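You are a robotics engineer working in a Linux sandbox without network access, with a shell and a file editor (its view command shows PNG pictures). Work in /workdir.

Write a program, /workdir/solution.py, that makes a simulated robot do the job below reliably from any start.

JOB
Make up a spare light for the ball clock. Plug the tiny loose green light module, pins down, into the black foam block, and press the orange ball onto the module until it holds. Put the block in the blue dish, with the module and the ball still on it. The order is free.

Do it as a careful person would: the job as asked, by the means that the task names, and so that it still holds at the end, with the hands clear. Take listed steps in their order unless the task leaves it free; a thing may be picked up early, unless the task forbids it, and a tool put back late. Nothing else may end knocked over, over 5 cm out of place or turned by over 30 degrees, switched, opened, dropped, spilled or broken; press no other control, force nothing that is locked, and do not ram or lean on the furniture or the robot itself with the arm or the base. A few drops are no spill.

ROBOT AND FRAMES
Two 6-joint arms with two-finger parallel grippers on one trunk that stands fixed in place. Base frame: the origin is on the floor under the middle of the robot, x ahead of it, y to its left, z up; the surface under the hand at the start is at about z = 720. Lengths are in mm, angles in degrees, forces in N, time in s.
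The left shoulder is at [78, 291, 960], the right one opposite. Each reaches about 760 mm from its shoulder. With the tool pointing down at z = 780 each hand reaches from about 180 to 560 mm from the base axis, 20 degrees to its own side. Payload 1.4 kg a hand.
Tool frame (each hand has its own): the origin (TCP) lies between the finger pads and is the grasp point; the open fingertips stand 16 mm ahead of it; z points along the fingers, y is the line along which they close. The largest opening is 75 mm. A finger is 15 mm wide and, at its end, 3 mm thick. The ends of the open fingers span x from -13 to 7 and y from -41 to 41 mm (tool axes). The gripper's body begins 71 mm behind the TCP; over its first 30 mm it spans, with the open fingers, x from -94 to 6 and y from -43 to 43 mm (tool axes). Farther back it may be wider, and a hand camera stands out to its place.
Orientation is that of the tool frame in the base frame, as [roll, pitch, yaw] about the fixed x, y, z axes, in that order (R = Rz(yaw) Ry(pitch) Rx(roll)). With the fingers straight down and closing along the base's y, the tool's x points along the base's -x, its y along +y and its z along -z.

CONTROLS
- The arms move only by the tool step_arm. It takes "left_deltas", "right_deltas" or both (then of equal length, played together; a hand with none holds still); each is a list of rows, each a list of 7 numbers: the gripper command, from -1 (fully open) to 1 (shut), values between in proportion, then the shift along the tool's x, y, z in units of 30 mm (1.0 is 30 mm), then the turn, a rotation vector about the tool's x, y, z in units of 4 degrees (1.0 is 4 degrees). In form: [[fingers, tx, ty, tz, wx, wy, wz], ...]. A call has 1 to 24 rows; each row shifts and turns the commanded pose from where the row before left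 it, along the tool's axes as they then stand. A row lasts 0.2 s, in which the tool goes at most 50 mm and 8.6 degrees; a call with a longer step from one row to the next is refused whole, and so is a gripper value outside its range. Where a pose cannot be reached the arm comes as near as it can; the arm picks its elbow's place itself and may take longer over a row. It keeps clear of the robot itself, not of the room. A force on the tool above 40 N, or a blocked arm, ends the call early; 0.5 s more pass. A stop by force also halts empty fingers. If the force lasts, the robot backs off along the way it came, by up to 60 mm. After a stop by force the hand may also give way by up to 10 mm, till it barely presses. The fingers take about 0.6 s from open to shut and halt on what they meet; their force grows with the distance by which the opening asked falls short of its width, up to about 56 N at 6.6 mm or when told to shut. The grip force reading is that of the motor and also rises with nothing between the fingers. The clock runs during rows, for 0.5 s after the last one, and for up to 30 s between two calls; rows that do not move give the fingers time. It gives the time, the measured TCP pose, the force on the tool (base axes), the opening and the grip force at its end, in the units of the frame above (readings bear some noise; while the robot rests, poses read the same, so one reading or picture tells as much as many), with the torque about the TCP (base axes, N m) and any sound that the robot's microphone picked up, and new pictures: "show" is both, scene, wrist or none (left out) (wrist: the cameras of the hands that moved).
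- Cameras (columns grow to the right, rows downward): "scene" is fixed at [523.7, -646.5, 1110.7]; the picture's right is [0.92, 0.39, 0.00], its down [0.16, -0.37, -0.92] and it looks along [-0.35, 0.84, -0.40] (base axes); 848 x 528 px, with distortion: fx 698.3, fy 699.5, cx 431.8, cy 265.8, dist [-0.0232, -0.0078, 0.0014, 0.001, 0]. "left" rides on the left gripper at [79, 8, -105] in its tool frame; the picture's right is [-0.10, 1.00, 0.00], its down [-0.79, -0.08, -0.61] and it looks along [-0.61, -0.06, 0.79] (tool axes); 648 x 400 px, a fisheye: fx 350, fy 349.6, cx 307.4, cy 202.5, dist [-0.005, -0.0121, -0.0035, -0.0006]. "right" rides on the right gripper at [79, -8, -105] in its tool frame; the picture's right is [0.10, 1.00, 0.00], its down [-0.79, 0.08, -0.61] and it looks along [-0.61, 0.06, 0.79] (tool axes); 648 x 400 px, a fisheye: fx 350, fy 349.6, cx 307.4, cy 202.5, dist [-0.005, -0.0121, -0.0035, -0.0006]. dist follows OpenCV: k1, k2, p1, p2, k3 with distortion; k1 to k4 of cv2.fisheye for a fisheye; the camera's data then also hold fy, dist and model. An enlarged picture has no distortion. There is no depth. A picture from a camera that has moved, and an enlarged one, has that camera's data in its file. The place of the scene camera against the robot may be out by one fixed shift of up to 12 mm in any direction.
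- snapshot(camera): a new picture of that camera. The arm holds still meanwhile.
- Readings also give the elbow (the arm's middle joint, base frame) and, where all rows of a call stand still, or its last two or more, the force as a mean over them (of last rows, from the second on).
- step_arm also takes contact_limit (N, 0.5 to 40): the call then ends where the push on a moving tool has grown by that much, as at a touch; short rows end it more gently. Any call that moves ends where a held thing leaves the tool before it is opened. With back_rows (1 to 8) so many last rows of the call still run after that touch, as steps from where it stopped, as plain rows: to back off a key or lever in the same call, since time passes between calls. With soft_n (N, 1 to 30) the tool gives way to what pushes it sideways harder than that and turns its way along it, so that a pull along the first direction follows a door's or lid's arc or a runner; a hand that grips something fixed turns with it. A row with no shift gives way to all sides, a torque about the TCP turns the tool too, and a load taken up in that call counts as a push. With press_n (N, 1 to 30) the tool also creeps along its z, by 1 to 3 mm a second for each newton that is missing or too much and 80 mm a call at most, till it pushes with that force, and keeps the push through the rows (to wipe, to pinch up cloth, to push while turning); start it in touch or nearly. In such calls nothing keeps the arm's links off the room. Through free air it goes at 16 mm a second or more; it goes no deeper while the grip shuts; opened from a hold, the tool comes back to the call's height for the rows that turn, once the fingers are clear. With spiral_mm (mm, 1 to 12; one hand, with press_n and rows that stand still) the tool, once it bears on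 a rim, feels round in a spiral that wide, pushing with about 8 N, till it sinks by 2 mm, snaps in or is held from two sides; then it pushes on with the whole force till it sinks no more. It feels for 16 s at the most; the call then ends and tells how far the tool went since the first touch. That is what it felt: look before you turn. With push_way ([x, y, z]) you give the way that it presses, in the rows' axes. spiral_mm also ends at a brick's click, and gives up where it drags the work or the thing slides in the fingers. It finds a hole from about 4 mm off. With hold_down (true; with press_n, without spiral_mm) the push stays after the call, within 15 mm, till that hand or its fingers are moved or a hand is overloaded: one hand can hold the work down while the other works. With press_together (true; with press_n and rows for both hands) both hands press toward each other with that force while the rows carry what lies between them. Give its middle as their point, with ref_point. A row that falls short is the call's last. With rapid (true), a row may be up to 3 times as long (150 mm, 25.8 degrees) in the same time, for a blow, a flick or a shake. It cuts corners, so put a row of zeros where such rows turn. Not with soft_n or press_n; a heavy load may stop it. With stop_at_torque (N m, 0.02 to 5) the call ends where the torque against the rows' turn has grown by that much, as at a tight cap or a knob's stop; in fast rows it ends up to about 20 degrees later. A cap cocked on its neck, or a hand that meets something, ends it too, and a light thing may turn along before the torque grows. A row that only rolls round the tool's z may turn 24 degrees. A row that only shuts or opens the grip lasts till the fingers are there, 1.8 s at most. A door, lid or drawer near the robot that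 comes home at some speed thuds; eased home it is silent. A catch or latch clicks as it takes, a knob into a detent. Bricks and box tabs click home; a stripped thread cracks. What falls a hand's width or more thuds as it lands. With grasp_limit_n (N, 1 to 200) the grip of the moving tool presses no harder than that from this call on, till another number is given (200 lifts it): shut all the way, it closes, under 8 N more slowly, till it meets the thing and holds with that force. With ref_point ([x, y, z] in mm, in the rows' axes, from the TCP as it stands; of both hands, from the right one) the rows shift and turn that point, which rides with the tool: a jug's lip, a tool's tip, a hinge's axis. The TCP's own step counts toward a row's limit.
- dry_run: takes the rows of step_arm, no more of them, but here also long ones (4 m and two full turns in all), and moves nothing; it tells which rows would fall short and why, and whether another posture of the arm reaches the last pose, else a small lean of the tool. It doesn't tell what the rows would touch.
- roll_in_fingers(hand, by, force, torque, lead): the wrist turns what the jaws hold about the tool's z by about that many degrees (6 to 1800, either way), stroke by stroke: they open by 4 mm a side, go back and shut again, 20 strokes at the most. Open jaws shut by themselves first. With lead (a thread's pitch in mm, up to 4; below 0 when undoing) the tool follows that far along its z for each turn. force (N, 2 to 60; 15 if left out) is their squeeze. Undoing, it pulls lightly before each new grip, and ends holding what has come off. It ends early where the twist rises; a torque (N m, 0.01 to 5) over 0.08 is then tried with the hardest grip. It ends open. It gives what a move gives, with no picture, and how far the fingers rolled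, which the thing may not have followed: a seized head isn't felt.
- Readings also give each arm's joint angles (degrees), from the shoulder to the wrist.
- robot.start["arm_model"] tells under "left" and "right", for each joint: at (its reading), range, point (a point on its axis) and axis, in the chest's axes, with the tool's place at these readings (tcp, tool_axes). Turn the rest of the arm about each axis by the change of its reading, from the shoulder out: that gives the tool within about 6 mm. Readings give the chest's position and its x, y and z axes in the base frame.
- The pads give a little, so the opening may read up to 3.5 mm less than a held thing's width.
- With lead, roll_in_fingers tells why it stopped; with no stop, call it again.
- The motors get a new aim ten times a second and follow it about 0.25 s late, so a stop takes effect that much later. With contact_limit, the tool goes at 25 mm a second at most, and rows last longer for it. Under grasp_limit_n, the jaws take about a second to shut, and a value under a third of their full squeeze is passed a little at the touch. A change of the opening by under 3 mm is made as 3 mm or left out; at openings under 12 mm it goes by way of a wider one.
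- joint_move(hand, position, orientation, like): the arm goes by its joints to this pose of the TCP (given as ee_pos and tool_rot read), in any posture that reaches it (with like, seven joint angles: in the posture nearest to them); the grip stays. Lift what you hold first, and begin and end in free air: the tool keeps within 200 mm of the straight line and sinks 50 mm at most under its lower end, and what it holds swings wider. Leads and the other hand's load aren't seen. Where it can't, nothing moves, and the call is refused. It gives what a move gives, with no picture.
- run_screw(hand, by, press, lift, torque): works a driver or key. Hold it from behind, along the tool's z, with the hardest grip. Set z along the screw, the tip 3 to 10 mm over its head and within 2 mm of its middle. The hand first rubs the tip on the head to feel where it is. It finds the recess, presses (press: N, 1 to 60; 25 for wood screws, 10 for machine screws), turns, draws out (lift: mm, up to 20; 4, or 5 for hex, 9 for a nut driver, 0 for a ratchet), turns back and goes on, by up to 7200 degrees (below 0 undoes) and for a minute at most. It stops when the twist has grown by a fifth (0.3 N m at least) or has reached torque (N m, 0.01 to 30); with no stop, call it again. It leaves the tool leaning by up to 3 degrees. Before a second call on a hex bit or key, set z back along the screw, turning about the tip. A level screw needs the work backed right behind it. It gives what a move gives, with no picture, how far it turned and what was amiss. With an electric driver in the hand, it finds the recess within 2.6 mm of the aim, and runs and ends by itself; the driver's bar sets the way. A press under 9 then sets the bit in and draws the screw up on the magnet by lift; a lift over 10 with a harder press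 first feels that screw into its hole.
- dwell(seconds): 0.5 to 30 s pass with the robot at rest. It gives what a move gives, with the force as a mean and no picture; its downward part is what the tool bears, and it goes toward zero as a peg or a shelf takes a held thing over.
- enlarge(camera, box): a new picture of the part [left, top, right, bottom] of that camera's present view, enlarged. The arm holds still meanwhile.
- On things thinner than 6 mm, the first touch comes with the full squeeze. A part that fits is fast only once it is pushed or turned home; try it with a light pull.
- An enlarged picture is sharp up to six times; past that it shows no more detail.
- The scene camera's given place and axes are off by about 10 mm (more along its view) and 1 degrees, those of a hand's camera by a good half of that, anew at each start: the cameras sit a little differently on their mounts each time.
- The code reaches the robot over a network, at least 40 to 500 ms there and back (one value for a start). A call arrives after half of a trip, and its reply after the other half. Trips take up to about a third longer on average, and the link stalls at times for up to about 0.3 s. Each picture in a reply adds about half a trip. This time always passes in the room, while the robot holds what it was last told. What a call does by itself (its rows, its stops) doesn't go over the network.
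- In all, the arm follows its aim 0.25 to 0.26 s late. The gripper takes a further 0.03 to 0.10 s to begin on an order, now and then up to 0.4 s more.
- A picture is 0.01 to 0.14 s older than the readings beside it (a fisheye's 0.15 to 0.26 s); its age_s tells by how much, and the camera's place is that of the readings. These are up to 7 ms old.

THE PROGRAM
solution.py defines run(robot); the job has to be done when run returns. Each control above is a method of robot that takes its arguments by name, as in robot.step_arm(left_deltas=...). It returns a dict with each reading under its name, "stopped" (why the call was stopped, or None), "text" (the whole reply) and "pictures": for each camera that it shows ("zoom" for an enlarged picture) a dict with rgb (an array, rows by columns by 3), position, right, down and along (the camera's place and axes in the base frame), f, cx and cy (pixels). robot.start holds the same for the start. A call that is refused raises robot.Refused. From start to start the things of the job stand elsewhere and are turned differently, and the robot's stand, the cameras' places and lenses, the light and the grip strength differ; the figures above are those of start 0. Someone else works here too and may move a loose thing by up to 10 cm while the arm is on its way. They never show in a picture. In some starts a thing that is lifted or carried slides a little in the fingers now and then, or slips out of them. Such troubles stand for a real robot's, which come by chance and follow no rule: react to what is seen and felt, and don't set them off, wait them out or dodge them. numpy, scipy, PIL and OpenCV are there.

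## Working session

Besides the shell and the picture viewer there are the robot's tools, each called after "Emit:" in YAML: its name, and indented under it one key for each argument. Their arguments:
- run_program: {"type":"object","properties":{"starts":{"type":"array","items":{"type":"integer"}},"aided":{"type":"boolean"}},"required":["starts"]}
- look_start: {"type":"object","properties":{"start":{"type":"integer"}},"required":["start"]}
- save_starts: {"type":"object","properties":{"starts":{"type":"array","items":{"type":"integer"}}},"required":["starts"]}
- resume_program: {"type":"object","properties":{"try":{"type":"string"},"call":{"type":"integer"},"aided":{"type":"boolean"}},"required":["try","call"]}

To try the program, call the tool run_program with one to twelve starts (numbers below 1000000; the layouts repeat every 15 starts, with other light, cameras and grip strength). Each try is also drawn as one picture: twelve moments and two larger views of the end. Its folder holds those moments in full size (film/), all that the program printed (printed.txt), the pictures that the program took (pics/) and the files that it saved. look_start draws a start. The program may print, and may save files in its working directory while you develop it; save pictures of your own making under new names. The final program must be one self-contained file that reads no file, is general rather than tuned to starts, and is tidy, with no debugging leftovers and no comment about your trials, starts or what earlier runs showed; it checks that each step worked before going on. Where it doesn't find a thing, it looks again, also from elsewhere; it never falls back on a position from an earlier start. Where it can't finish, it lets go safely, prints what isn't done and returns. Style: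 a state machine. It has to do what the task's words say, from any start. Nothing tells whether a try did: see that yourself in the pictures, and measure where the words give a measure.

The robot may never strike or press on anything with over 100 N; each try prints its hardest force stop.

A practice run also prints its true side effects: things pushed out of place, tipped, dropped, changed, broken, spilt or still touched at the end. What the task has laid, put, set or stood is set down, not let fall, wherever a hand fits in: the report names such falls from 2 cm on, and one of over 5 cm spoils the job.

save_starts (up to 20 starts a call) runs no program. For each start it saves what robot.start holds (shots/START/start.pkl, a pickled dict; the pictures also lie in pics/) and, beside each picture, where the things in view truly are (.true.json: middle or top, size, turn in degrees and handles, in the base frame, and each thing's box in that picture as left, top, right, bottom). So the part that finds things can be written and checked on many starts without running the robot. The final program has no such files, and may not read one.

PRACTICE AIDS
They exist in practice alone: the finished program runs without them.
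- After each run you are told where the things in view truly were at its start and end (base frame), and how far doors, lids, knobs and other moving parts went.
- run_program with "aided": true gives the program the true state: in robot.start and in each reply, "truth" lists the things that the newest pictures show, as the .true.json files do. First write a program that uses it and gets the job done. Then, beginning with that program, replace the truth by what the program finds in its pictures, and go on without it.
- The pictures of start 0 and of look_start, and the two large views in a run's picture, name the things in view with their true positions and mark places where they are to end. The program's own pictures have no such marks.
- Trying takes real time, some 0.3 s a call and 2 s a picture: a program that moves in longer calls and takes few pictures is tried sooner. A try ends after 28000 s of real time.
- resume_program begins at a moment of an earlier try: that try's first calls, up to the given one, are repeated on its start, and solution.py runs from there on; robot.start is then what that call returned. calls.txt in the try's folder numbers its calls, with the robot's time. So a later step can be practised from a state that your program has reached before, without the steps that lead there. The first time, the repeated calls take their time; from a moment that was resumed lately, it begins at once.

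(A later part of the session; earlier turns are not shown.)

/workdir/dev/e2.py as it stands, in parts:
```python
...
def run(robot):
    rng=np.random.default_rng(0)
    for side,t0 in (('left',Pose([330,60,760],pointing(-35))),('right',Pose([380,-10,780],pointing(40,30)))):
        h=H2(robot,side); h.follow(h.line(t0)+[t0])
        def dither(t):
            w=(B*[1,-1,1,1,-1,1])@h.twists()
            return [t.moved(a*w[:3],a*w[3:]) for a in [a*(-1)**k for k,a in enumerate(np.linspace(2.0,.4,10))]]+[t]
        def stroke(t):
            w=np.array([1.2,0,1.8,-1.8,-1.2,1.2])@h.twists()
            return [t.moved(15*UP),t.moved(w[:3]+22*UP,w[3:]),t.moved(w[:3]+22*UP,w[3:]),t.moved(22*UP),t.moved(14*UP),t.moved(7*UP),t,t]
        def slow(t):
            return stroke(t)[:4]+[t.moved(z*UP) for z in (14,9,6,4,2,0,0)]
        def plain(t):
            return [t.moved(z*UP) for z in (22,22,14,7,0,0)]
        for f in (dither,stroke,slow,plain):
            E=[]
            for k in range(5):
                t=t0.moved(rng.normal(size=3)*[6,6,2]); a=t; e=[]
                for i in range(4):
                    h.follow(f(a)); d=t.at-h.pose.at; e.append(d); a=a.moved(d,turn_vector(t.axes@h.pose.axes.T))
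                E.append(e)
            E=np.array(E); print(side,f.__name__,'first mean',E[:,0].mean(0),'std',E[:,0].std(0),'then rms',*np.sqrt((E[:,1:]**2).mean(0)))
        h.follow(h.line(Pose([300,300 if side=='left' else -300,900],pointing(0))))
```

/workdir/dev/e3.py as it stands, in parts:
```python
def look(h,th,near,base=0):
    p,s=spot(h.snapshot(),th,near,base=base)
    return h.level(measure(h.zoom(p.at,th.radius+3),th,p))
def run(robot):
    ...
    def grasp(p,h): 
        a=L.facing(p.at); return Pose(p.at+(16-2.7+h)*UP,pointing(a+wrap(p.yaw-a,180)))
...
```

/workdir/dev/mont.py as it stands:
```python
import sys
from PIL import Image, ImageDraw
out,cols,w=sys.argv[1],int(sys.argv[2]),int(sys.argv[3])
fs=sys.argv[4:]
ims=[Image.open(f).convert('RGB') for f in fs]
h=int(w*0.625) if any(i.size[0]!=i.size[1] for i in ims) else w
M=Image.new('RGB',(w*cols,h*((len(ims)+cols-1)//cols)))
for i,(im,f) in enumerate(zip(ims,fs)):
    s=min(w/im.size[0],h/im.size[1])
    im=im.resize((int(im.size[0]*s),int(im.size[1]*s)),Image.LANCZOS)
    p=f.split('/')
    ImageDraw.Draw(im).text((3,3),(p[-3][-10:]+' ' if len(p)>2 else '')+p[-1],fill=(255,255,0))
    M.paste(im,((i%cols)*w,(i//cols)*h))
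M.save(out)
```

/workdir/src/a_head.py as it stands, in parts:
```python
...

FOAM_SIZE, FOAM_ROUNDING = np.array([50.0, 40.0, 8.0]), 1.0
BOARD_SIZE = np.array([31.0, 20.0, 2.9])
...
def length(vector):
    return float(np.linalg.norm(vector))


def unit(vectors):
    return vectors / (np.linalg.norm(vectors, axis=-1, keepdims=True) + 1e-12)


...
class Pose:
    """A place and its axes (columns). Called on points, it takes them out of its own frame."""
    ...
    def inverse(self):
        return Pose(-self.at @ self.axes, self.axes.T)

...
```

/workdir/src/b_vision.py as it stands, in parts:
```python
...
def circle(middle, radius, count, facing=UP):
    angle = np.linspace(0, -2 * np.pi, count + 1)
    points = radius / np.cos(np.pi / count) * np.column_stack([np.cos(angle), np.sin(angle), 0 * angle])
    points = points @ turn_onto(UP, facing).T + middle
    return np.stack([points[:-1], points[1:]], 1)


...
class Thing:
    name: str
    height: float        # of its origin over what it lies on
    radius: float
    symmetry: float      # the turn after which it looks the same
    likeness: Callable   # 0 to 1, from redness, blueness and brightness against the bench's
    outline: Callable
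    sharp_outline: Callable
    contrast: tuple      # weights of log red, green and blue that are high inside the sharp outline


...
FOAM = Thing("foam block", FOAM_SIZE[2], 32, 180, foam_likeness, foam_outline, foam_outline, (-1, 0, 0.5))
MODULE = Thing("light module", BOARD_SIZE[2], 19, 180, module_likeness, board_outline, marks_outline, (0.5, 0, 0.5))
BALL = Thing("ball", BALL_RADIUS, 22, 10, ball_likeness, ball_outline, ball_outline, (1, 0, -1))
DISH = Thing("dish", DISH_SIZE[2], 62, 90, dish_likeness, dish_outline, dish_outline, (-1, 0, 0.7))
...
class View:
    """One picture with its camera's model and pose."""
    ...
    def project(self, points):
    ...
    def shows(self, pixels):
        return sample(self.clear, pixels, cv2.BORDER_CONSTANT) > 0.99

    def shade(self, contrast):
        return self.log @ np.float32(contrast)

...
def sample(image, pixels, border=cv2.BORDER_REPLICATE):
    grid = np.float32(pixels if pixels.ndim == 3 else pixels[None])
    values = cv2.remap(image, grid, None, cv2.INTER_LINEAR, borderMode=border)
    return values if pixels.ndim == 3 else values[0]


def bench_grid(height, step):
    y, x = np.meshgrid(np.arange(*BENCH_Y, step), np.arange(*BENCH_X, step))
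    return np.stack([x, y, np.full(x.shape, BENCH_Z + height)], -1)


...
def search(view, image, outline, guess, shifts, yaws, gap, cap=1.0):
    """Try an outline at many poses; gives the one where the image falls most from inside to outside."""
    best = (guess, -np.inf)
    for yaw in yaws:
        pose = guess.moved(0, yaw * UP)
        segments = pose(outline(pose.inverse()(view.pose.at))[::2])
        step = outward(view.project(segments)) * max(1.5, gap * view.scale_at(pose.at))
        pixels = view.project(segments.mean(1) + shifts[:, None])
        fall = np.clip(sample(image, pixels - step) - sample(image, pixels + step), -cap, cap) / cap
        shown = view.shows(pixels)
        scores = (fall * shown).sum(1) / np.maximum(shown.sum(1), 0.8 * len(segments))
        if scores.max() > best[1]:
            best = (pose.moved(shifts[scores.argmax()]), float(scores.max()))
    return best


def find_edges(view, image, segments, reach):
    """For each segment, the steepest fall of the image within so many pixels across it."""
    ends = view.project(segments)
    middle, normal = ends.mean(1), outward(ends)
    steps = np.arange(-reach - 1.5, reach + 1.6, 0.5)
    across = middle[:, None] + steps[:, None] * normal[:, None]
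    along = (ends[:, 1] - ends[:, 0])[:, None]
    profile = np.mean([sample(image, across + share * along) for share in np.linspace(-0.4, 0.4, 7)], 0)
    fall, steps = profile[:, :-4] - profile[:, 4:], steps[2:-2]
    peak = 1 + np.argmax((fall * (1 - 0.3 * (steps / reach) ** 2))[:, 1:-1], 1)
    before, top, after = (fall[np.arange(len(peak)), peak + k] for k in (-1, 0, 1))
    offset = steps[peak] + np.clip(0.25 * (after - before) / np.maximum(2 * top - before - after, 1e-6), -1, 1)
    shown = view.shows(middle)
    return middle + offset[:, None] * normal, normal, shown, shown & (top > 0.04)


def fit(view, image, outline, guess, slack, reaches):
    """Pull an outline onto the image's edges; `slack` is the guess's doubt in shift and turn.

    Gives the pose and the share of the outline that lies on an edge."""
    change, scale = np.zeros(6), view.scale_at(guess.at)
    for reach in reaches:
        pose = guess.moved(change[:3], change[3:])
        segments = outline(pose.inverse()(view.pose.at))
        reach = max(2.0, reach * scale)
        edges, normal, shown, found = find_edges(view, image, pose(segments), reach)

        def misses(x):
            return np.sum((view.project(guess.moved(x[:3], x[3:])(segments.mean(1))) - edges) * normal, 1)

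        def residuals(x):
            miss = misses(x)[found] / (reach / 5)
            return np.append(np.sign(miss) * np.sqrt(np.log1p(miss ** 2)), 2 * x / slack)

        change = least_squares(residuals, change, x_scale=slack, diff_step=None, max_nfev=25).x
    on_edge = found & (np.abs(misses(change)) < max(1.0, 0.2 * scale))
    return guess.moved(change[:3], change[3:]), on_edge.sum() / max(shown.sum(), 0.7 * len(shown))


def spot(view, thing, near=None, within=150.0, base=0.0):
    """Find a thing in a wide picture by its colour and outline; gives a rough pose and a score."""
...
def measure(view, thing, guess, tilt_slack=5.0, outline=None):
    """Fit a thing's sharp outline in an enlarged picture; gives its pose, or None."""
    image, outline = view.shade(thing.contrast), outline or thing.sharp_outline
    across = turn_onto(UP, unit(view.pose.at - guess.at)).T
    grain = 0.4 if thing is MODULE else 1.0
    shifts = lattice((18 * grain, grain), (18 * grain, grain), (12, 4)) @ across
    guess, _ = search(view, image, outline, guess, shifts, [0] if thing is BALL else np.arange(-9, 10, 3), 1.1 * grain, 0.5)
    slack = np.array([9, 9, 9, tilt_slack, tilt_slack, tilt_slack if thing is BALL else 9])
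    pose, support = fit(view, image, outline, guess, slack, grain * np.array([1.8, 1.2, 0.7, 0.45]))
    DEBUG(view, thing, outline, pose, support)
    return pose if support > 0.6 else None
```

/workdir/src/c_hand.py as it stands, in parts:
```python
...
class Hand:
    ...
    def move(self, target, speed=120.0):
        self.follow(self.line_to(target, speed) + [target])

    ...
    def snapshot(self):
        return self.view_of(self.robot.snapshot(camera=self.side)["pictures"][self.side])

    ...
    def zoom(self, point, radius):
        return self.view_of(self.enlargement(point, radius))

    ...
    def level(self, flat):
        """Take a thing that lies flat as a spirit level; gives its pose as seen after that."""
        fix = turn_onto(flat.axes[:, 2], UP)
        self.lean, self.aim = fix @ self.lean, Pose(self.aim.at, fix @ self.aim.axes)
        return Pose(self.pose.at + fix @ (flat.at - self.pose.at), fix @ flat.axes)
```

Emit:
run_program:
  starts: [0]
  aided: true

```text
start 0: the program crashed; ended at 7 s after 8 calls; force stops 0; side effects: none; picture: runs/012_start0/film.png
truly, at the start (base frame, mm): black foam block middle [396.0, 63.0, 724.0], turned -21.0 degrees; light module from the foam block middle [271.0, 194.0, 724.0], turned 134.0 degrees; blue dish middle [351.0, -160.0, 731.0], turned -145.0 degrees; ping pong ball middle [480.0, -40.0, 740.0], turned -90.0 degrees; tester contact slider middle [497.0, 279.0, 745.0], slid to -0.0 (shut 0.0, open 12.0); cell tester middle [515.0, 310.0, 733.0], turned -90.0 degrees; green carrier board middle [545.0, -355.0, 757.0], turned -86.0 degrees; sleeve offcut middle [622.0, -240.0, 757.0], turned -98.0 degrees; offcut tin middle [635.0, -245.0, 761.0], turned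 -84.0 degrees; alkaline cell middle [468.0, 440.0, 729.0], turned -90.0 degrees; alkaline cell middle [488.0, 440.0, 729.0], turned -90.0 degrees; small cell tray middle [500.0, 440.0, 726.0], turned -90.0 degrees; rechargeable cell middle [508.0, 440.0, 729.0], turned -90.0 degrees; rechargeable cell middle [528.0, 440.0, 729.0], turned -90.0 degrees
truly, at the end (base frame, mm): black foam block middle [396.0, 63.0, 724.0], turned -21.0 degrees; light module from the foam block middle [330.0, 235.0, 724.0], turned 134.0 degrees; blue dish middle [351.0, -160.0, 731.0], turned -145.0 degrees; tester contact slider middle [497.0, 279.0, 745.0], slid to -0.0 (shut 0.0, open 12.0); cell tester middle [515.0, 310.0, 733.0], turned -90.0 degrees; green carrier board middle [545.0, -355.0, 757.0], turned -86.0 degrees; ping pong ball middle [480.0, -40.0, 740.0], turned -90.0 degrees; alkaline cell middle [468.0, 440.0, 729.0], turned -90.0 degrees; alkaline cell middle [488.0, 440.0, 729.0], turned -90.0 degrees; small cell tray middle [500.0, 440.0, 726.0], turned -90.0 degrees; rechargeable cell middle [508.0, 440.0, 729.0], turned -90.0 degrees; rechargeable cell middle [528.0, 440.0, 729.0], turned -90.0 degrees; sleeve offcut middle [622.0, -240.0, 757.0], turned -98.0 degrees; soldering iron middle [641.0, -465.0, 787.0], turned 0.0 degrees; offcut tin middle [635.0, -245.0, 761.0], turned -84.0 degrees; soldering iron cord middle [539.0, -586.0, 760.0]
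truly, parts that move: tester contact slider slides from 0 (shut) to 12 (open) mm: -0 at the start, -0 to -0 on the way, -0 at the end
      TRUE black foam b [396.0, 63.0, 724.0] -21.0 0 [720.0, 728.0]
      TRUE light module [271.0, 194.0, 724.0] 134.0 0 [720.0, 728.0]
      TRUE blue dish [351.0, -160.0, 731.0] -145.0 0 [720.0, 742.0]
      TRUE ping pong ba [480.0, -40.0, 740.0] -90.0 0 [720.0, 760.0]
 r t2.4 n9 at[ 300.8 -301.   900.3] lead[-0.8  1.  -0.3] F[2.9 1.8 0. ] w38.1 g0.0   
True [  82.8   -8.  -104. ]
 l t4.8 n8 at[293.9 183.2 835.6] lead[-2.9  0.8 -1.6] F[ 0.1 -0.3  1.3] w38.1 g0.0   
True [  75.9    4.1 -107.8]
 l t6.5 n4 at[270.1 189.7 768.4] lead[-1.7 -0.4 -1.5] F[-1.5  0.8  2.2] w38.1 g0.0   
      TRUE light module [320.0, 228.0, 724.0] 134.0 0 [720.0, 728.0]
   fit1 light module sup 0.44 at [304.8 215.4 721.8] yaw 137.2 tilt 1.7
Traceback (most recent call last):
  File "solution.py", line 550, in run
    L.move(grasp(p,25)); p=look(L,MODULE,p.at)
                           ~~~~^^^^^^^^^^^^^^^
  File "solution.py", line 540, in look
    return h.level(measure(h.zoom(p.at,th.radius+3),th,p))
           ~~~~~~~^^^^^^^^^^^^^^^^^^^^^^^^^^^^^^^^^^^^^^^^
  File "solution.py", line 533, in level
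    fix = turn_onto(flat.axes[:, 2], UP)
                    ^^^^^^^^^
AttributeError: 'NoneType' object has no attribute 'axes'
```

```bash
cd /workdir && grep -n -E "OFFSET|MODULE|snap|in tool|miss|h0" runs/012_start0/printed.txt | cut -c1-100 | head -70
```

```text
18:    L.move(grasp(p,25)); p=look(L,MODULE,p.at)
```

```bash
cd /workdir && python - <<'EOF'
s=open('dev/e3.py').read()
s=s.replace('''    p,s=spot(h.snapshot(),th,near,base=base)
    return h.level(measure(h.zoom(p.at,th.radius+3),th,p))''','''    for i in range(4):
        p,s=spot(h.snapshot(),th,near,base=base)
        p=p and measure(h.zoom(p.at,th.radius+6),th,p)
        if p: return h.level(p)
        h.robot.dwell(seconds=1)''')
s=s.replace("L.move(grasp(p,25)); p=look(L,MODULE,p.at)","L.move(grasp(p,45)); p=look(L,MODULE,p.at); L.move(grasp(p,25)); p=look(L,MODULE,p.at)")
open('dev/e3.py','w').write(s)
EOF
cat src/a_head.py dev/dbg.py src/b_vision.py src/c_hand.py dev/e3.py > solution.py
```

```text
(no output)
```

Emit:
run_program:
  starts: [0]
  aided: true

```text
start 0: the program ran to its end; ended at 199 s after 172 calls; force stops 0; side effects: ball spare is still touched; picture: runs/013_start0/film.png
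truly, at the start (base frame, mm): black foam block middle [396.0, 63.0, 724.0], turned -21.0 degrees; light module from the foam block middle [271.0, 194.0, 724.0], turned 134.0 degrees; blue dish middle [351.0, -160.0, 731.0], turned -145.0 degrees; ping pong ball middle [480.0, -40.0, 740.0], turned -90.0 degrees; tester contact slider middle [497.0, 279.0, 745.0], slid to -0.0 (shut 0.0, open 12.0); cell tester middle [515.0, 310.0, 733.0], turned -90.0 degrees; green carrier board middle [545.0, -355.0, 757.0], turned -86.0 degrees; sleeve offcut middle [622.0, -240.0, 757.0], turned -98.0 degrees; offcut tin middle [635.0, -245.0, 761.0], turned -84.0 degrees; alkaline cell middle [468.0, 440.0, 729.0], turned -90.0 degrees; alkaline cell middle [488.0, 440.0, 729.0], turned -90.0 degrees; small cell tray middle [500.0, 440.0, 726.0], turned -90.0 degrees; rechargeable cell middle [508.0, 440.0, 729.0], turned -90.0 degrees; rechargeable cell middle [528.0, 440.0, 729.0], turned -90.0 degrees
truly, at the end (base frame, mm): black foam block middle [377.0, 37.0, 724.0], turned -22.0 degrees; light module from the foam block middle [377.0, 37.0, 732.0], turned -162.0 degrees; blue dish middle [351.0, -160.0, 731.0], turned -145.0 degrees; ping pong ball middle [395.0, 72.0, 796.0], turned -77.0 degrees; tester contact slider middle [497.0, 279.0, 745.0], slid to -0.0 (shut 0.0, open 12.0); cell tester middle [515.0, 310.0, 733.0], turned -90.0 degrees; alkaline cell middle [468.0, 440.0, 729.0], turned -90.0 degrees; alkaline cell middle [488.0, 440.0, 729.0], turned -90.0 degrees; small cell tray middle [500.0, 440.0, 726.0], turned -90.0 degrees; rechargeable cell middle [508.0, 440.0, 729.0], turned -90.0 degrees; rechargeable cell middle [528.0, 440.0, 729.0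], turned -90.0 degrees; yellow jumper wire middle [701.0, -6.0, 749.0]; blue jumper wire middle [702.0, -9.0, 753.0]; white jumper wire middle [705.0, -13.0, 756.0]; teal jumper wire middle [714.0, -2.0, 755.0]; blue front latch wire hour plug middle [724.0, -36.0, 740.0], turned -104.0 degrees
truly, parts that move: tester contact slider slides from 0 (shut) to 12 (open) mm: -0 at the start, -0 to -0 on the way, -0 at the end
] lead[2.4 0.8 5.1] F[-0.7 -0.9 -1.7] w34.2 g7.4   
      TRUE ping pong ba [394.0, 70.0, 785.0] -77.0 13 [761.0, 810.0]
 r t180.9 n2 at[385.1  80.1 787.1] lead[1.6 1.6 4.4] F[-1.7 -1.7 -1.2] w34.2 g7.3   
 r t181.9 n2 at[386.5  79.4 787.6] lead[1.9 0.9 3.3] F[-3.5 -2.9 -0.9] w34.2 g6.9   
      TRUE ping pong ba [394.0, 71.0, 786.0] -77.0 13 [762.0, 810.0]
   fit30 light module sup 0.21 at [393.1  76.7 739.1] yaw 20.0 tilt 6.1
 r t184.2 n6 at[383.7  81.  772.1] lead[-1.5 -1.8 -6.6] F[-3.  -5.   2.1] w34.2 g7.2   
      TRUE ping pong ba [394.0, 70.0, 771.0] -77.0 13 [747.0, 795.0]
ball over module [-1.9  1.  32. ]
 r t185.2 n2 at[385.5  79.9 771.1] lead[ 0.1 -2.1 -5.9] F[-0.6 -1.   1.3] w34.2 g7.8   
      TRUE ping pong ba [394.0, 71.0, 770.0] -77.0 13 [746.0, 794.0]
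ball over module [-0.1 -0.1 31. ]
 r t186.4 n3 at[384.2  79.5 764.6] lead[-0.8 -1.7 -6.1] F[-4.3 -3.7  0.7] w34.2 g6.7   
      TRUE ping pong ba [393.0, 70.0, 764.0] -77.0 13 [739.0, 788.0]
ball over module [-1.4 -0.5 24.5]
 r t187.6 n3 at[386.1  80.3 763.5] lead[ 1.1 -1.4  0.3] F[0.1 1.4 0. ] w34.2 g7.1   
      TRUE ping pong ba [394.0, 71.0, 762.0] -77.0 13 [738.0, 786.0]
ball over module [ 0.5  0.3 23.4]
 r t188.7 n3 at[385.4  81.  762.5] lead[-0.5 -1.9 -4.5] F[-4.  -4.3  1.4] w34.2 g7.6   
      TRUE ping pong ba [394.0, 71.0, 761.0] -77.0 13 [737.0, 786.0]
ball over module [-0.2  1.  22.4]
 r t190.3 n5 at[381.4  75.1 748.2] lead[-2.  -5.1 -9.6] F[1.5 2.8 2.1] w34.2 g7.2   
      TRUE ping pong ba [390.0, 66.0, 748.0] -77.0 14 [724.0, 772.0]
ball over module [-4.3 -5.   8.1]
 r t191.7 n4 at[379.7  76.  747.1] lead[ -7.7 -10.6 -21.8] F[2.3 3.7 6. ] w34.2 g7.0   
      TRUE ping pong ba [390.0, 66.0, 747.0] -77.0 14 [723.0, 771.0]
ball over module [-6.  -4.1  6.9]
 r t193.1 n4 at[380.5  75.1 745.9] lead[-11.9 -17.3 -34.4] F[-1.2 -0.7 10.2] w34.2 g7.0   
      TRUE ping pong ba [390.0, 66.0, 747.0] -76.0 14 [723.0, 771.0]
ball over module [-5.2 -5.   5.7]
   fit31 ball sup 0.52 at [390.9  88.6 736.4] yaw -132.4 tilt 172.2
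held ball in tool None
 r t196.8 n14 at[384.5  78.  769.3] lead[ 3.3  2.4 11.9] F[ 1.1  0.9 -2.5] w34.2 g7.5   
      TRUE black foam b [377.0, 37.0, 724.0] -22.0 0 [720.0, 728.0]
      TRUE light module [377.0, 37.0, 732.0] -162.0 0 [728.0, 736.0]
      TRUE ping pong ba [392.0, 69.0, 767.0] -77.0 14 [743.0, 791.0]
 r t198.4 n5 at[385.9  81.8 798.1] lead[ 0.6 -1.4  2.7] F[-0.1 -0.4 -0.9] w34.2 g7.0   
      TRUE ping pong ba [395.0, 72.0, 796.0] -77.0 14 [772.0, 820.0]
```

```bash
cd /workdir && grep -n -E "OFFSET|MODULE|snap|in tool|miss|h0" runs/013_start0/printed.txt | cut -c1-100 | head -70
```

```text
22:in tool [-1.99, 0.53, 25.61] rot [179.6  -0.1   0. ]
24:miss [ 2.1 -0.9  0.1]
26:miss [ 1.8 -1.   1. ]
28:miss [ 1.8 -0.8  0.3]
30:miss [ 0.6  0.3 -0.7]
34:in tool [-0.36, 0.02, 14.24] rot [180.   -0.5   0.6]
38:in tool [-0.34, 0.04, 14.15] rot [-180.     0.5   -0.6]
52:MODULE on foam [1.53, 3.82, 13.54] rot [ 0.2 -0.4 -0.5] tool [-0.04, 0.02, 13.69] rot [-179.9    
53:OFFSET (0, 0, 40)
67:MODULE on foam [1.48, 1.19, 12.64] rot [ 0.1 -0.6 39.8] tool [0.03, 0.01, 13.61] rot [-179.7    0
70: l t46.1 n2 at[394.2  56.6 745.7] lead[-3.1  1.7 -5.9] F[ 3.6 -1.9  1.1] w19.4 g13.0   {'heard': 
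78:MODULE on foam [0.47, 0.43, 4.11] rot [ 0.1 -0.7 40. ] tool [0.03, 0.01, 13.51] rot [-179.4    0.
84:MODULE on foam [-0.21, -1.01, 1.4] rot [ 0.  -1.  40.3] tool [0.07, 0.01, 13.46] rot [-179.4    0
109:ball in tool [-4.3  1.2  4.2]
111:ball in tool [-4.7 -1.2  3.9]
113:ball in tool [-4.9  0.6  3.6]
115:ball in tool [-4.2 -1.4  3.6]
118:h0 [-2.5 -0.   3.9]
120:held ball in tool None
124:held ball in tool None
130:held ball in tool [-7.1  0.2  7.1]
131:BALL OFFSET 4
173:held ball in tool None
179:BALL OFFSET 3
218:held ball in tool None
223:BALL OFFSET 2
264:held ball in tool None
270:BALL OFFSET 0
309:held ball in tool None
314:BALL OFFSET 0
352:held ball in tool None
```

```bash
cd /workdir && sed -n '67,92p;114,180p' runs/013_start0/printed.txt | cut -c1-110 | sed 's/      TRUE//'; cd runs/013_start0; python ../../dev/mont.py ../../dev/a.png 3 450 fit_01[4,8,9].jpg fit_02[0-3].jpg
```

```text
MODULE on foam [1.48, 1.19, 12.64] rot [ 0.1 -0.6 39.8] tool [0.03, 0.01, 13.61] rot [-179.7    0.2    0.1]
 l t45.1 n3 at[394.   59.1 746.8] lead[-0.9  1.9 -4.1] F[-0.2 -0.4  1.2] w19.4 g12.9   
 light module [395.0, 64.0, 733.0] -161.0 1 [729.0, 737.0]
 l t46.1 n2 at[394.2  56.6 745.7] lead[-3.1  1.7 -5.9] F[ 3.6 -1.9  1.1] w19.4 g13.0   {'heard': 'snap'}
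 light module [396.0, 63.0, 732.0] -161.0 1 [728.0, 736.0]
 l t47.5 n4 at[395.1  58.7 744.4] lead[ -6.6   7.5 -14.7] F[-0.5 -0.4  5.2] w19.4 g12.7   
 l t48.9 n4 at[393.5  57.9 742.9] lead[-13.6  13.6 -28. ] F[-0.5  1.4 10.6] w19.4 g12.9   
 black foam b [396.0, 64.0, 723.0] -21.0 0 [719.0, 727.0]
 light module [396.0, 64.0, 731.0] -161.0 0 [727.0, 735.0]
   fit11 light module sup 0.97 at [393.3  57.9 729.4] yaw -157.9 tilt 0.6
   fit12 foam block sup 1.00 at [393.9  58.2 725.3] yaw 162.1 tilt 0.4
MODULE on foam [0.47, 0.43, 4.11] rot [ 0.1 -0.7 40. ] tool [0.03, 0.01, 13.51] rot [-179.4    0.2   -0.1]
 l t52.1 n10 at[393.5  58.2 755.7] lead[ 3.1 -2.2  7.5] F[ 1.5 -0.4 -1.7] w19.4 g12.9   
 black foam b [395.0, 64.0, 733.0] -21.0 1 [729.0, 738.0]
 light module [395.0, 64.0, 741.0] -161.0 1 [737.0, 746.0]
   fit13 light module sup 0.96 at [393.2  58.2 742.2] yaw -157.8 tilt 1.0
   fit14 foam block sup 0.81 at [392.6  57.3 740.9] yaw 161.9 tilt 0.4
MODULE on foam [-0.21, -1.01, 1.4] rot [ 0.  -1.  40.3] tool [0.07, 0.01, 13.46] rot [-179.4    0.2   -0. ]
 light module [395.0, 64.0, 742.0] -161.0 1 [737.0, 746.0]
 l t54.9 n7 at[393.6  58.  744.4] lead[ -5.    4.7 -14. ] F[-2.5  2.8  5. ] w19.4 g12.2   
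 black foam b [395.0, 64.0, 724.0] -21.0 0 [719.0, 728.0]
 light module [395.0, 64.0, 732.0] -161.0 1 [728.0, 736.0]
 l t56.1 n3 at[393.3  58.7 744.5] lead[ -4.7   4.  -14.1] F[ 0.5 -0.3  4.9] w29.2 g0.1   
 black foam b [396.0, 61.0, 724.0] -21.0 0 [720.0, 728.0]
 light module [396.0, 61.0, 732.0] -161.0 0 [728.0, 736.0]
 l t58.5 n9 at[393.8  58.7 767.9] lead[ 2.6 -1.9  6.8] F[ 3.  -0.5 -1.8] w29.2 g0.0   
   fit17 ball sup 0.82 at [479.1 -29.6 743.2] yaw -4.5 tilt 5.1
ball in tool [-4.2 -1.4  3.6]
 r t83.7 n5 at[475.9 -30.4 746.6] lead[-1.6 -0.5 -0.6] F[5.4 3.5 0.6] w34.9 g8.2 {'grasp_limit_n': 7}  
 ping pong ba [481.0, -37.0, 740.0] -90.0 1 [720.0, 760.0]
h0 [-2.5 -0.   3.9]
   fit18 ball sup 0.54 at [486.5 -23.4 735.2] yaw -148.4 tilt 170.3
held ball in tool None
 r t86.5 n10 at[475.8 -30.  787.8] lead[ 3.   1.5 10.2] F[-0.5 -0.2 -2.8] w34.7 g7.3   
 ping pong ba [481.0, -37.0, 781.0] -90.0 0 [761.0, 801.0]
   fit19 ball sup 0.54 at [485.7 -22.8 777.1] yaw -148.3 tilt 170.8
held ball in tool None
 r t89.3 n10 at[409.2  80.7 791.2] lead[-2.5 -0.6 -3.8] F[-5.2 -6.8  0.6] w34.7 g7.7   
 ping pong ba [418.0, 70.0, 783.0] -75.0 1 [762.0, 803.0]
0.8197051456996373
   fit20 light module sup 1.00 at [388.3  83.6 735.5] yaw 17.2 tilt 3.9
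   fit21 ball sup 0.82 at [414.7  86.9 785.6] yaw -132.8 tilt 169.3
held ball in tool [-7.1  0.2  7.1]
BALL OFFSET 4
 r t91.9 n6 at[381.6  82.4 781.7] lead[1.4 3.6 7.6] F[ 1.5  0.8 -1.3] w38.9 g9.4   
 ping pong ba [391.0, 72.0, 772.0] -74.0 0 [753.0, 792.0]
 r t93.1 n3 at[384.3  82.8 784. ] lead[ 0.1 -0.8 -4.7] F[-4.9 -4.5  1.3] w39.1 g10.7   
 ping pong ba [392.0, 74.0, 776.0] -74.0 1 [756.0, 796.0]
 r t94.0 n2 at[383.5  84.9 782. ] lead[-2.1 -0.2 -2.7] F[2.4 1.2 0.4] w39.1 g10.5   
 ping pong ba [393.0, 74.0, 773.0] -74.0 0 [753.0, 793.0]
 r t95.2 n3 at[383.6  82.8 782.7] lead[1.3 2.1 7.6] F[ 3.7  6.1 -1.1] w39.1 g10.7   
 ping pong ba [392.0, 73.0, 773.0] -74.0 0 [753.0, 793.0]
 r t96.2 n2 at[382.7  83.6 784.6] lead[1.3 4.4 7.4] F[-0.1 -0.9 -1.6] w39.1 g11.3   
 ping pong ba [392.0, 73.0, 775.0] -74.0 0 [755.0, 795.0]
   fit22 light module sup 0.83 at [387.7  82.3 736.6] yaw 17.2 tilt 4.1
 r t98.5 n6 at[383.3  82.5 772. ] lead[-1.  -3.3 -6.5] F[0.  0.3 2.1] w39.1 g10.7   
 ping pong ba [392.0, 73.0, 764.0] -74.0 1 [744.0, 784.0]
ball over module [-2.3  2.5 32. ]
 r t99.5 n2 at[381.2  83.  769.9] lead[-1.9 -1.5 -8.4] F[-1.6 -3.2  0.9] w39.1 g10.8   
 ping pong ba [391.0, 72.0, 762.0] -75.0 1 [741.0, 782.0]
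ball over module [-4.4  3.  29.8]
 r t100.4 n2 at[381.6  81.4 763.7] lead[ 0.1 -2.  -5.1] F[-4.7 -5.7  1.1] w39.1 g10.8   
 ping pong ba [390.0, 71.0, 755.0] -75.0 0 [736.0, 775.0]
ball over module [-4.   1.3 23.6]
 r t101.6 n3 at[382.4  84.5 763.6] lead[0.2 0.4 3.7] F[ 5.   5.2 -0.8] w39.1 g10.8   
 ping pong ba [392.0, 73.0, 755.0] -75.0 1 [734.0, 775.0]
ball over module [-3.2  4.5 23.6]
 r t103.0 n4 at[383.9  83.2 762.3] lead[-1.8 -4.2 -9.3] F[-3.5 -4.4  1.6] w39.1 g10.6   
 ping pong ba [392.0, 74.0, 754.0] -75.0 0 [734.0, 774.0]
ball over module [-1.7  3.2 22.3]
 r t104.9 n4 at[382.6  84.8 757.5] lead[ -8.6 -10.1 -19. ] F[-2.6 -3.6  5. ] w39.3 g5.3   
 black foam b [389.0, 59.0, 724.0] -20.0 0 [719.0, 728.0]
 light module [389.0, 59.0, 732.0] -159.0 1 [728.0, 736.0]
 ping pong ba [393.0, 74.0, 751.0] -74.0 11 [726.0, 775.0]
ball over module [-3.   4.8 17.5]
 r t106.8 n4 at[381.4  79.6 749.6] lead[-10.7 -13.7 -25.6] F[4.  4.4 7.9] w34.7 g8.9   
 black foam b [389.0, 55.0, 723.0] -20.0 0 [719.0, 727.0]
 light module [389.0, 55.0, 731.0] -160.0 0 [727.0, 735.0]
 ping pong ba [391.0, 70.0, 750.0] -77.0 14 [726.0, 774.0]
ball over module [-4.2 -0.5  9.5]
 r t108.2 n4 at[379.2  81.  748.6] lead[-16.6 -19.  -38. ] F[ 3.   2.9 11.1] w34.5 g8.5   
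 black foam b [388.0, 55.0, 723.0] -20.0 0 [719.0, 727.0]
 ping pong ba [390.0, 70.0, 750.0] -77.0 14 [725.0, 774.0]
ball over module [-6.4  0.9  8.5]
   fit23 ball sup 0.34 at [388.5  92.5 741.8] yaw -132.1 tilt 171.2
held ball in tool None
 light module [388.0, 55.0, 731.0] -160.0 0 [727.0, 735.0]
 r t112.1 n15 at[382.2  81.3 771.8] lead[ 3.7  3.1 10.7] F[-0.2 -0.8 -0.9] w34.2 g7.1   
 black foam b [385.0, 51.0, 724.0] -21.0 0 [720.0, 728.0]
 light module [385.0, 51.0, 732.0] -161.0 0 [728.0, 736.0]
 ping pong ba [391.0, 72.0, 770.0] -77.0 14 [745.0, 794.0]
BALL OFFSET 3
 r t113.2 n3 at[383.6  82.6 782.2] lead[ 1.9 -0.3  8.1] F[ 2.7  3.9 -1.1] w34.2 g7.4   
```

View /workdir/dev/a.png

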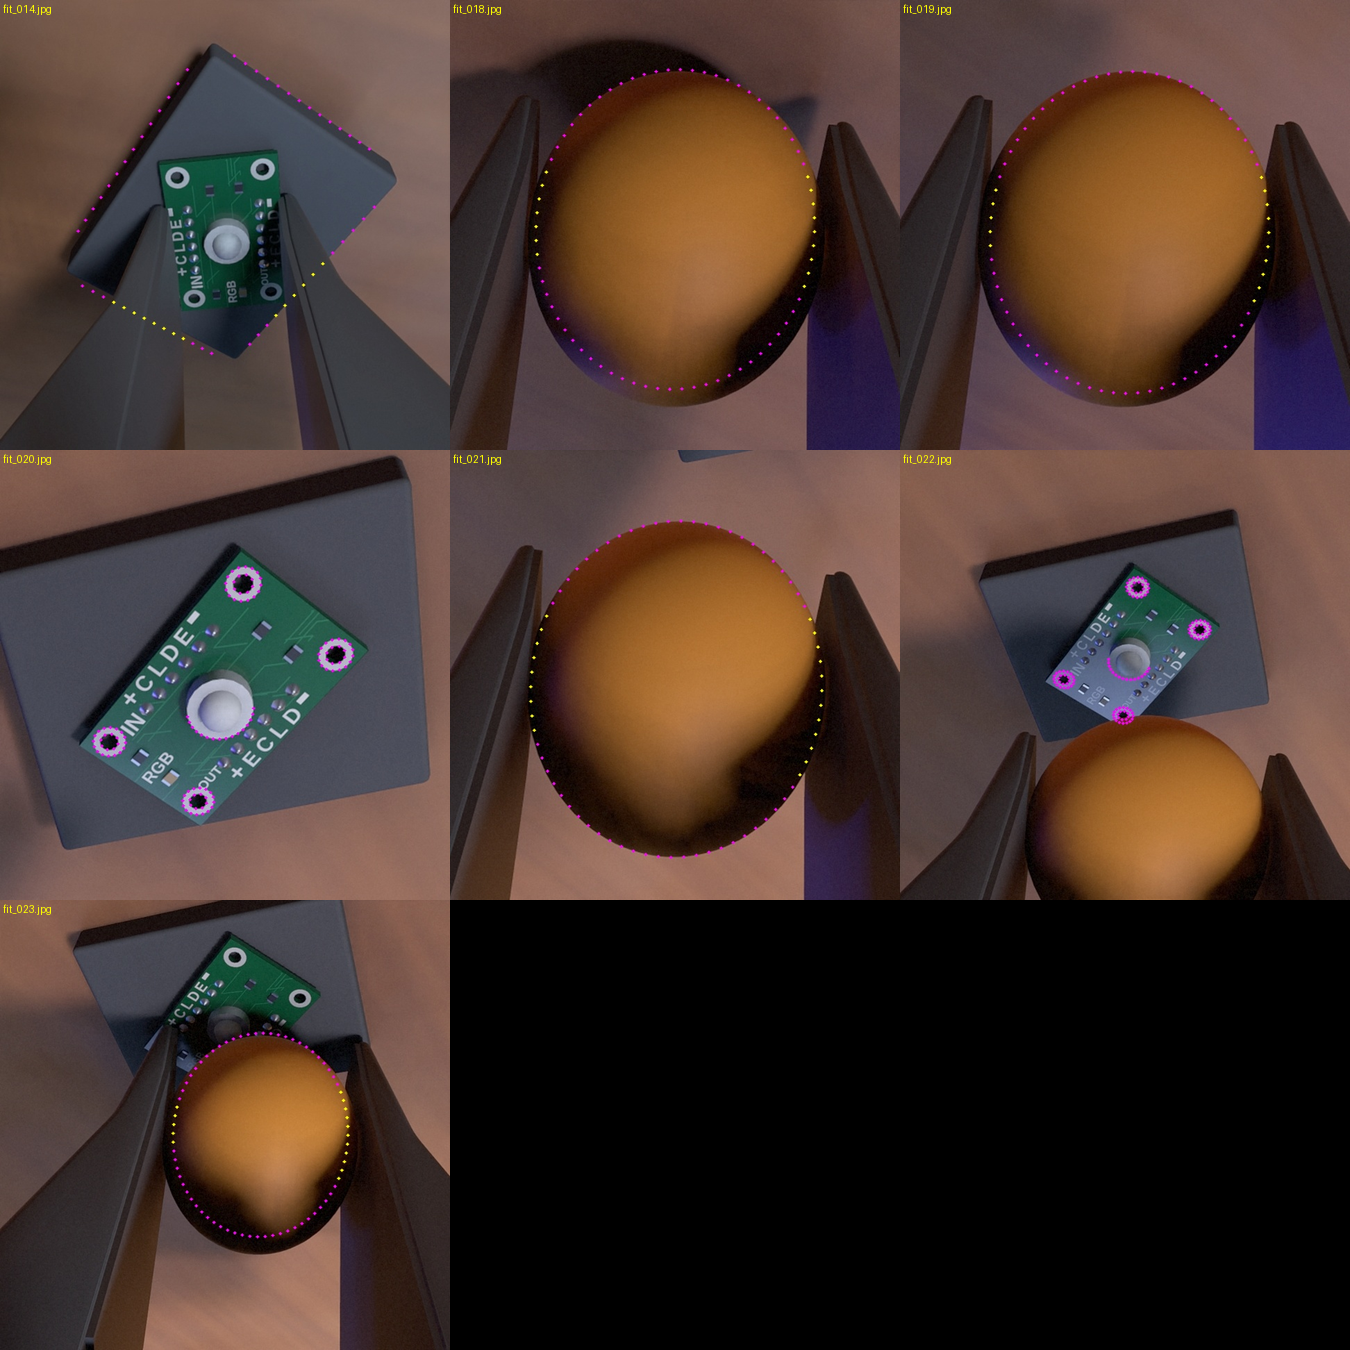

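```bash
cd /workdir && sed -n '92,113p' runs/013_start0/printed.txt | cut -c1-110 | sed 's/      TRUE//'; grep -n -E " (8[0-9]|9[0-9])\.[0-9] s" runs/013_start0/calls.txt; ls runs/013_start0/pics | grep png | tr '\n' ' '
```

```text
 l t58.5 n9 at[393.8  58.7 767.9] lead[ 2.6 -1.9  6.8] F[ 3.  -0.5 -1.8] w29.2 g0.0   
 black foam b [392.0, 64.0, 724.0] -21.0 0 [720.0, 728.0]
 light module [392.0, 64.0, 732.0] -161.0 0 [728.0, 736.0]
 l t60.3 n6 at[391.5  60.7 820.2] lead[ 2.3 -2.   7.7] F[-0.3 -0.4 -2. ] w29.2 g0.1   
 l t63.4 n13 at[302.8 301.2 898. ] lead[-2.8 -1.2  2. ] F[ 2.8  0.1 -0.5] w29.2 g0.1   
 r t64.8 n3 at[ 299.8 -300.9  899.8] lead[0.2 0.9 0.2] F[ 0.8 -0.2 -1. ] w75.0 g0.1   
 r t68.4 n15 at[477.3 -43.3 819.7] lead[-0.7  1.2 -4.3] F[-5.9 -4.1  0. ] w75.0 g0.0   
   fit15 ball sup 1.00 at [481.5 -25.3 743.2] yaw -1.6 tilt 1.8
 r t71.7 n12 at[474.9 -29.9 758.7] lead[ 0.   2.9 -6.5] F[-5.2 -4.3  1. ] w75.0 g0.0   
 r t72.7 n2 at[478.7 -28.5 758.2] lead[-0.7  0.4 -4.8] F[-4.  -2.4 -0.1] w75.0 g0.0   
 r t73.8 n3 at[476.6 -28.6 757.8] lead[2.5 4.8 6.1] F[-2.1 -1.5 -1. ] w75.0 g0.1   
 r t75.0 n3 at[478.9 -26.5 758.7] lead[-1.3  1.1 -3.7] F[-5.  -3.3  1.7] w75.0 g0.1   
 r t76.2 n3 at[479.2 -27.5 759.9] lead[1.  0.5 1.8] F[-8.7 -5.9  1.4] w75.0 g0.0   
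 r t77.2 n2 at[478.8 -26.5 758.2] lead[0.5 2.3 5.5] F[ 4.2  1.8 -1.1] w75.0 g0.0   
   fit16 ball sup 0.89 at [478.6 -27.5 743.2] yaw -2.9 tilt 3.6
 r t78.8 n3 at[478.4 -26.6 758.2] lead[0.9 2.4 5.5] F[-0.7 -0.2 -1.1] w50.0 g0.0   
 r t80.0 n3 at[475.  -31.2 746.7] lead[2.5 1.  7.1] F[ 6.4  3.9 -1. ] w50.0 g0.1   
ball in tool [-4.3  1.2  4.2]
 r t80.9 n2 at[473.5 -29.3 746.3] lead[2.1 2.3 7.5] F[ 5.7  3.7 -1.8] w50.0 g0.0   
ball in tool [-4.7 -1.2  3.9]
 r t81.9 n2 at[474.3 -30.9 746. ] lead[3.1 1.  7.8] F[ 2.6  2.7 -1.5] w50.0 g0.2   
ball in tool [-4.9  0.6  3.6]
69:69 80.0 s step_arm
70:70 80.9 s step_arm
71:71 81.9 s step_arm
72:72 82.0 s enlarge
73:73 83.7 s step_arm
74:74 83.8 s enlarge
75:75 86.5 s step_arm
76:76 86.6 s enlarge
77:77 89.3 s step_arm
78:78 89.4 s snapshot
79:79 89.5 s enlarge
80:80 90.0 s enlarge
81:81 91.9 s step_arm
82:82 93.1 s step_arm
83:83 94.0 s step_arm
84:84 95.2 s step_arm
85:85 96.2 s step_arm
86:86 96.3 s enlarge
87:87 98.5 s step_arm
88:88 99.5 s step_arm
000_left.png 000_right.png 000_scene.png 002_zoom.png 004_zoom.png 005_left.png 008_left.png 009_zoom.png 011_left.png 012_zoom.png 022_left.png 023_zoom.png 030_zoom.png 032_zoom.png 035_left.png 036_zoom.png 042_zoom.png 050_zoom.png 056_zoom.png 058_zoom.png 059_zoom.png 070_right.png 071_zoom.png 080_zoom.png 085_zoom.png 088_zoom.png 090_zoom.png 093_right.png 094_zoom.png 095_zoom.png 102_zoom.png 113_zoom.png 114_zoom.png 123_zoom.png 134_zoom.png 135_zoom.png 144_zoom.png 155_zoom.png 156_zoom.png 165_zoom.png 175_zoom.png 176_zoom.png 185_zoom.png 195_zoom.png 196_zoom.png 200_zoom.png 201_zoom.png 
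```

```bash
cd /workdir && cat > dev/off.py <<'EOF'
import pickle,sys,glob
src=open('/workdir/src/a_head.py').read()+open('/workdir/src/b_vision.py').read()
exec(src)
np.set_printoptions(precision=2,suppress=True,linewidth=200)
LAST={}
def DEBUG(v,th,outline,pose,sup): LAST.update(v=v,outline=outline,pose=pose,sup=sup)
TH={t.name:t for t in (FOAM,MODULE,BALL,DISH)}
def load(run):
    return pickle.load(open(f'/workdir/runs/{run}/fits.pkl','rb'))
def view(f):
    v=View(dict(rgb=cv2.imdecode(f[0],1),f=f[3][0],fy=f[3][1],cx=f[4][0],cy=f[4][1]),Pose(f[1],f[2])); v.clear=np.float32(cv2.imdecode(f[5],0))
    return v,TH[f[6]],Pose(f[7],f[8])
def draw():
    v,outline,pose=LAST['v'],LAST['outline'],LAST['pose']
    im=cv2.cvtColor((255*(v.rgb/255.)**.6).astype('u1'),cv2.COLOR_RGB2BGR)
    uv=v.project(pose(outline(pose.inverse()(v.pose.at))).mean(1))
    for p,s in zip(uv,v.shows(uv)): cv2.circle(im,(int(p[0]*16),int(p[1]*16)),22,(255,0,255) if s else (0,255,255),-1,cv2.LINE_AA,4)
    return im
EOF
cat > dev/t1.py <<'EOF'
exec(open('/workdir/dev/off.py').read())
F=load('013_start0'); ims=[]
for n in (12,14):
    v,th,p=view(F[n-1]); q=measure(v,th,p,0.3); print(n,p.at,LAST['pose'].at,LAST['sup']); ims.append(draw())
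cv2.imwrite('dev/a.png',np.hstack(ims))
EOF
python dev/t1.py
```

```text
12 [393.89  58.16 725.28] [393.89  58.17 725.27] 1.0
14 [392.64  57.32 740.86] [392.64  57.32 740.86] 0.8095238095238095
```

View /workdir/dev/a.png

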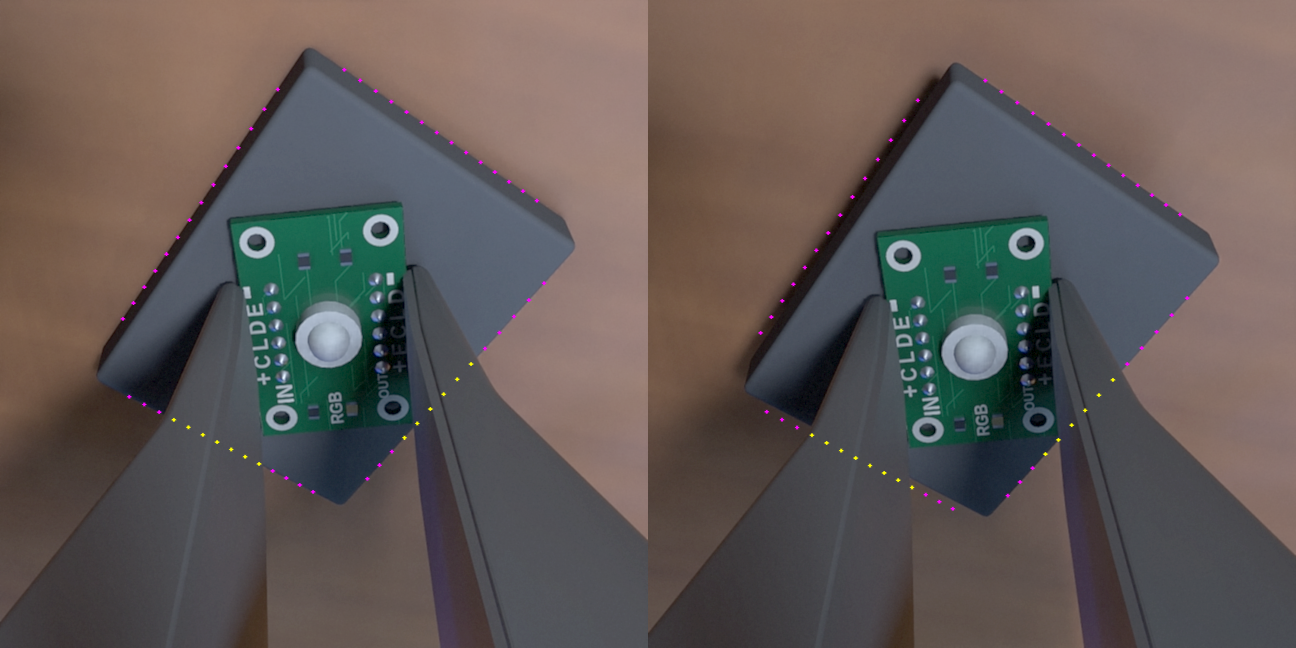

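```bash
cd /workdir && python - <<'EOF'
s=open('src/a_head.py').read()
s=s.replace('8.0]), 1.0','8.0]), 1.6')
open('src/a_head.py','w').write(s)
s=open('src/b_vision.py').read()
s=s.replace("    contrast: tuple      # weights of log red, green and blue that are high inside the sharp outline","    contrast: tuple      # weights of log red, green and blue that are high inside it; none: any change counts")
s=s.replace("ball_outline, ball_outline, (1, 0, -1))","ball_outline, ball_outline, ())")
s=s.replace("        return self.log @ np.float32(contrast)","        return self.log @ np.float32(contrast) if contrast else self.log")
s=s.replace('''def bench_grid(''','''def fall_of(image, inside, outside):
    return np.linalg.norm(inside - outside, axis=-1) if image.ndim == 3 else inside - outside


def bench_grid(''')
s=s.replace("np.clip(sample(image, pixels - step) - sample(image, pixels + step), -cap, cap) / cap","np.clip(fall_of(image, sample(image, pixels - step), sample(image, pixels + step)) / cap, -1, 1)")
s=s.replace("fall, steps = profile[:, :-4] - profile[:, 4:], steps[2:-2]","fall, steps = fall_of(image, profile[:, :-4], profile[:, 4:]), steps[2:-2]")
s=s.replace("max(shown.sum(), 0.7 * len(shown))","max(shown.sum(), 0.35 * len(shown))").replace("np.maximum(shown.sum(1), 0.8 * len(segments))","np.maximum(shown.sum(1), 0.8 * shown.sum(1).max() + 1)")
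open('src/b_vision.py','w').write(s)
EOF
cat > dev/t1.py <<'EOF'
exec(open('/workdir/dev/off.py').read())
F=load('013_start0'); ims=[]
for n in (15,16,17,18,19,21,23):
    v,th,p=view(F[n-1]); best=[]
    for sq in ([1,.99] if n<18 else np.arange(.84,.92,.01)):
        def ol(eye):
            radii=20*np.array([1,sq,1]); share = 1 / length(eye / radii) ** 2
            return circle(eye / radii * share, np.sqrt(1 - share), 72, unit(eye / radii)) * radii
        v.clear[:]=1; measure(v,th,p,0.01,ol); q=LAST['pose']
        seg=q(ol(q.inverse()(v.pose.at))); e,nm,sh,fo=find_edges(v,v.log,seg,4); m=np.sum((v.project(seg.mean(1))-e)*nm,1)
        best.append((np.median(abs(m)),sq,q.at,LAST['sup'],(q.at-v.pose.at)@q.axes+[82.8,-8,-104],draw()))
    b=min(best,key=lambda x:x[0]); print(n,b[:5]); ims.append(b[5])
cv2.imwrite('dev/a.png',np.hstack([ims[2],ims[3],ims[6]]))
EOF
python dev/t1.py
```

```text
15 (np.float64(0.2981849536296732), 1, array([481.71, -25.13, 742.79]), np.float64(1.0), array([ 162.02,   72.21, -269.95]))
16 (np.float64(1.2997486740347224), 0.99, array([480.86, -25.14, 740.5 ]), np.float64(0.5694444444444444), array([ 155.4 ,   58.33, -213.52]))
17 (np.float64(1.6097453981635685), 1, array([484.09, -24.68, 737.9 ]), np.float64(0.5555555555555556), array([ 158.66,   66.47, -205.79]))
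18 (np.float64(1.1320775710043902), np.float64(0.84), array([481.53, -25.68, 741.53]), np.float64(0.6111111111111112), array([-6.27,  1.03,  6.23]))
19 (np.float64(0.26069561392103446), np.float64(0.89), array([481.03, -26.7 , 783.68]), np.float64(0.9722222222222222), array([-5.4 ,  0.02,  5.07]))
21 (np.float64(0.22615019977090633), np.float64(0.89), array([413.43,  85.39, 787.21]), np.float64(0.9722222222222222), array([-5.42,  0.04,  5.1 ]))
23 (np.float64(1.0762180518356177), np.float64(0.92), array([392.83,  98.9 , 732.78]), np.float64(0.5694444444444444), array([-19.69,   1.95,  19.06]))
```

```bash
cd /workdir && python - <<'EOF'
s=open('src/b_vision.py').read()
s=s.replace("if contrast else self.log","if contrast else 3 * (self.log - cv2.GaussianBlur(self.log, (0, 0), 4))")
s=s.replace("grain = 0.4 if thing is MODULE else 1.0","grain = 0.4 if thing in (MODULE, BALL) else 1.0")
open('src/b_vision.py','w').write(s)
EOF
python dev/t1.py
```

```text
15 (np.float64(0.2831238433717156), 1, array([481.7 , -25.15, 742.83]), np.float64(1.0), array([ 162.01,   72.2 , -269.91]))
16 (np.float64(0.3072710186238827), 1, array([478.9 , -27.34, 742.9 ]), np.float64(1.0), array([ 153.7 ,   55.99, -211.04]))
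17 (np.float64(0.2565449327230911), 1, array([479.33, -29.47, 742.96]), np.float64(1.0), array([ 154.73,   61.17, -200.54]))
18 (np.float64(0.23772101849324), np.float64(0.88), array([480.84, -27.36, 742.85]), np.float64(0.9861111111111112), array([-5.04, -0.04,  4.69]))
19 (np.float64(0.2523597404361792), np.float64(0.89), array([481.03, -26.7 , 783.68]), np.float64(0.9861111111111112), array([-5.4 ,  0.02,  5.07]))
21 (np.float64(0.22500229626866253), np.float64(0.89), array([413.42,  85.38, 787.22]), np.float64(1.0), array([-5.41,  0.04,  5.09]))
23 (np.float64(0.2917977049946876), np.float64(0.89), array([382.95,  85.24, 751.97]), np.float64(0.9583333333333334), array([-6.06,  0.01, -2.45]))
```

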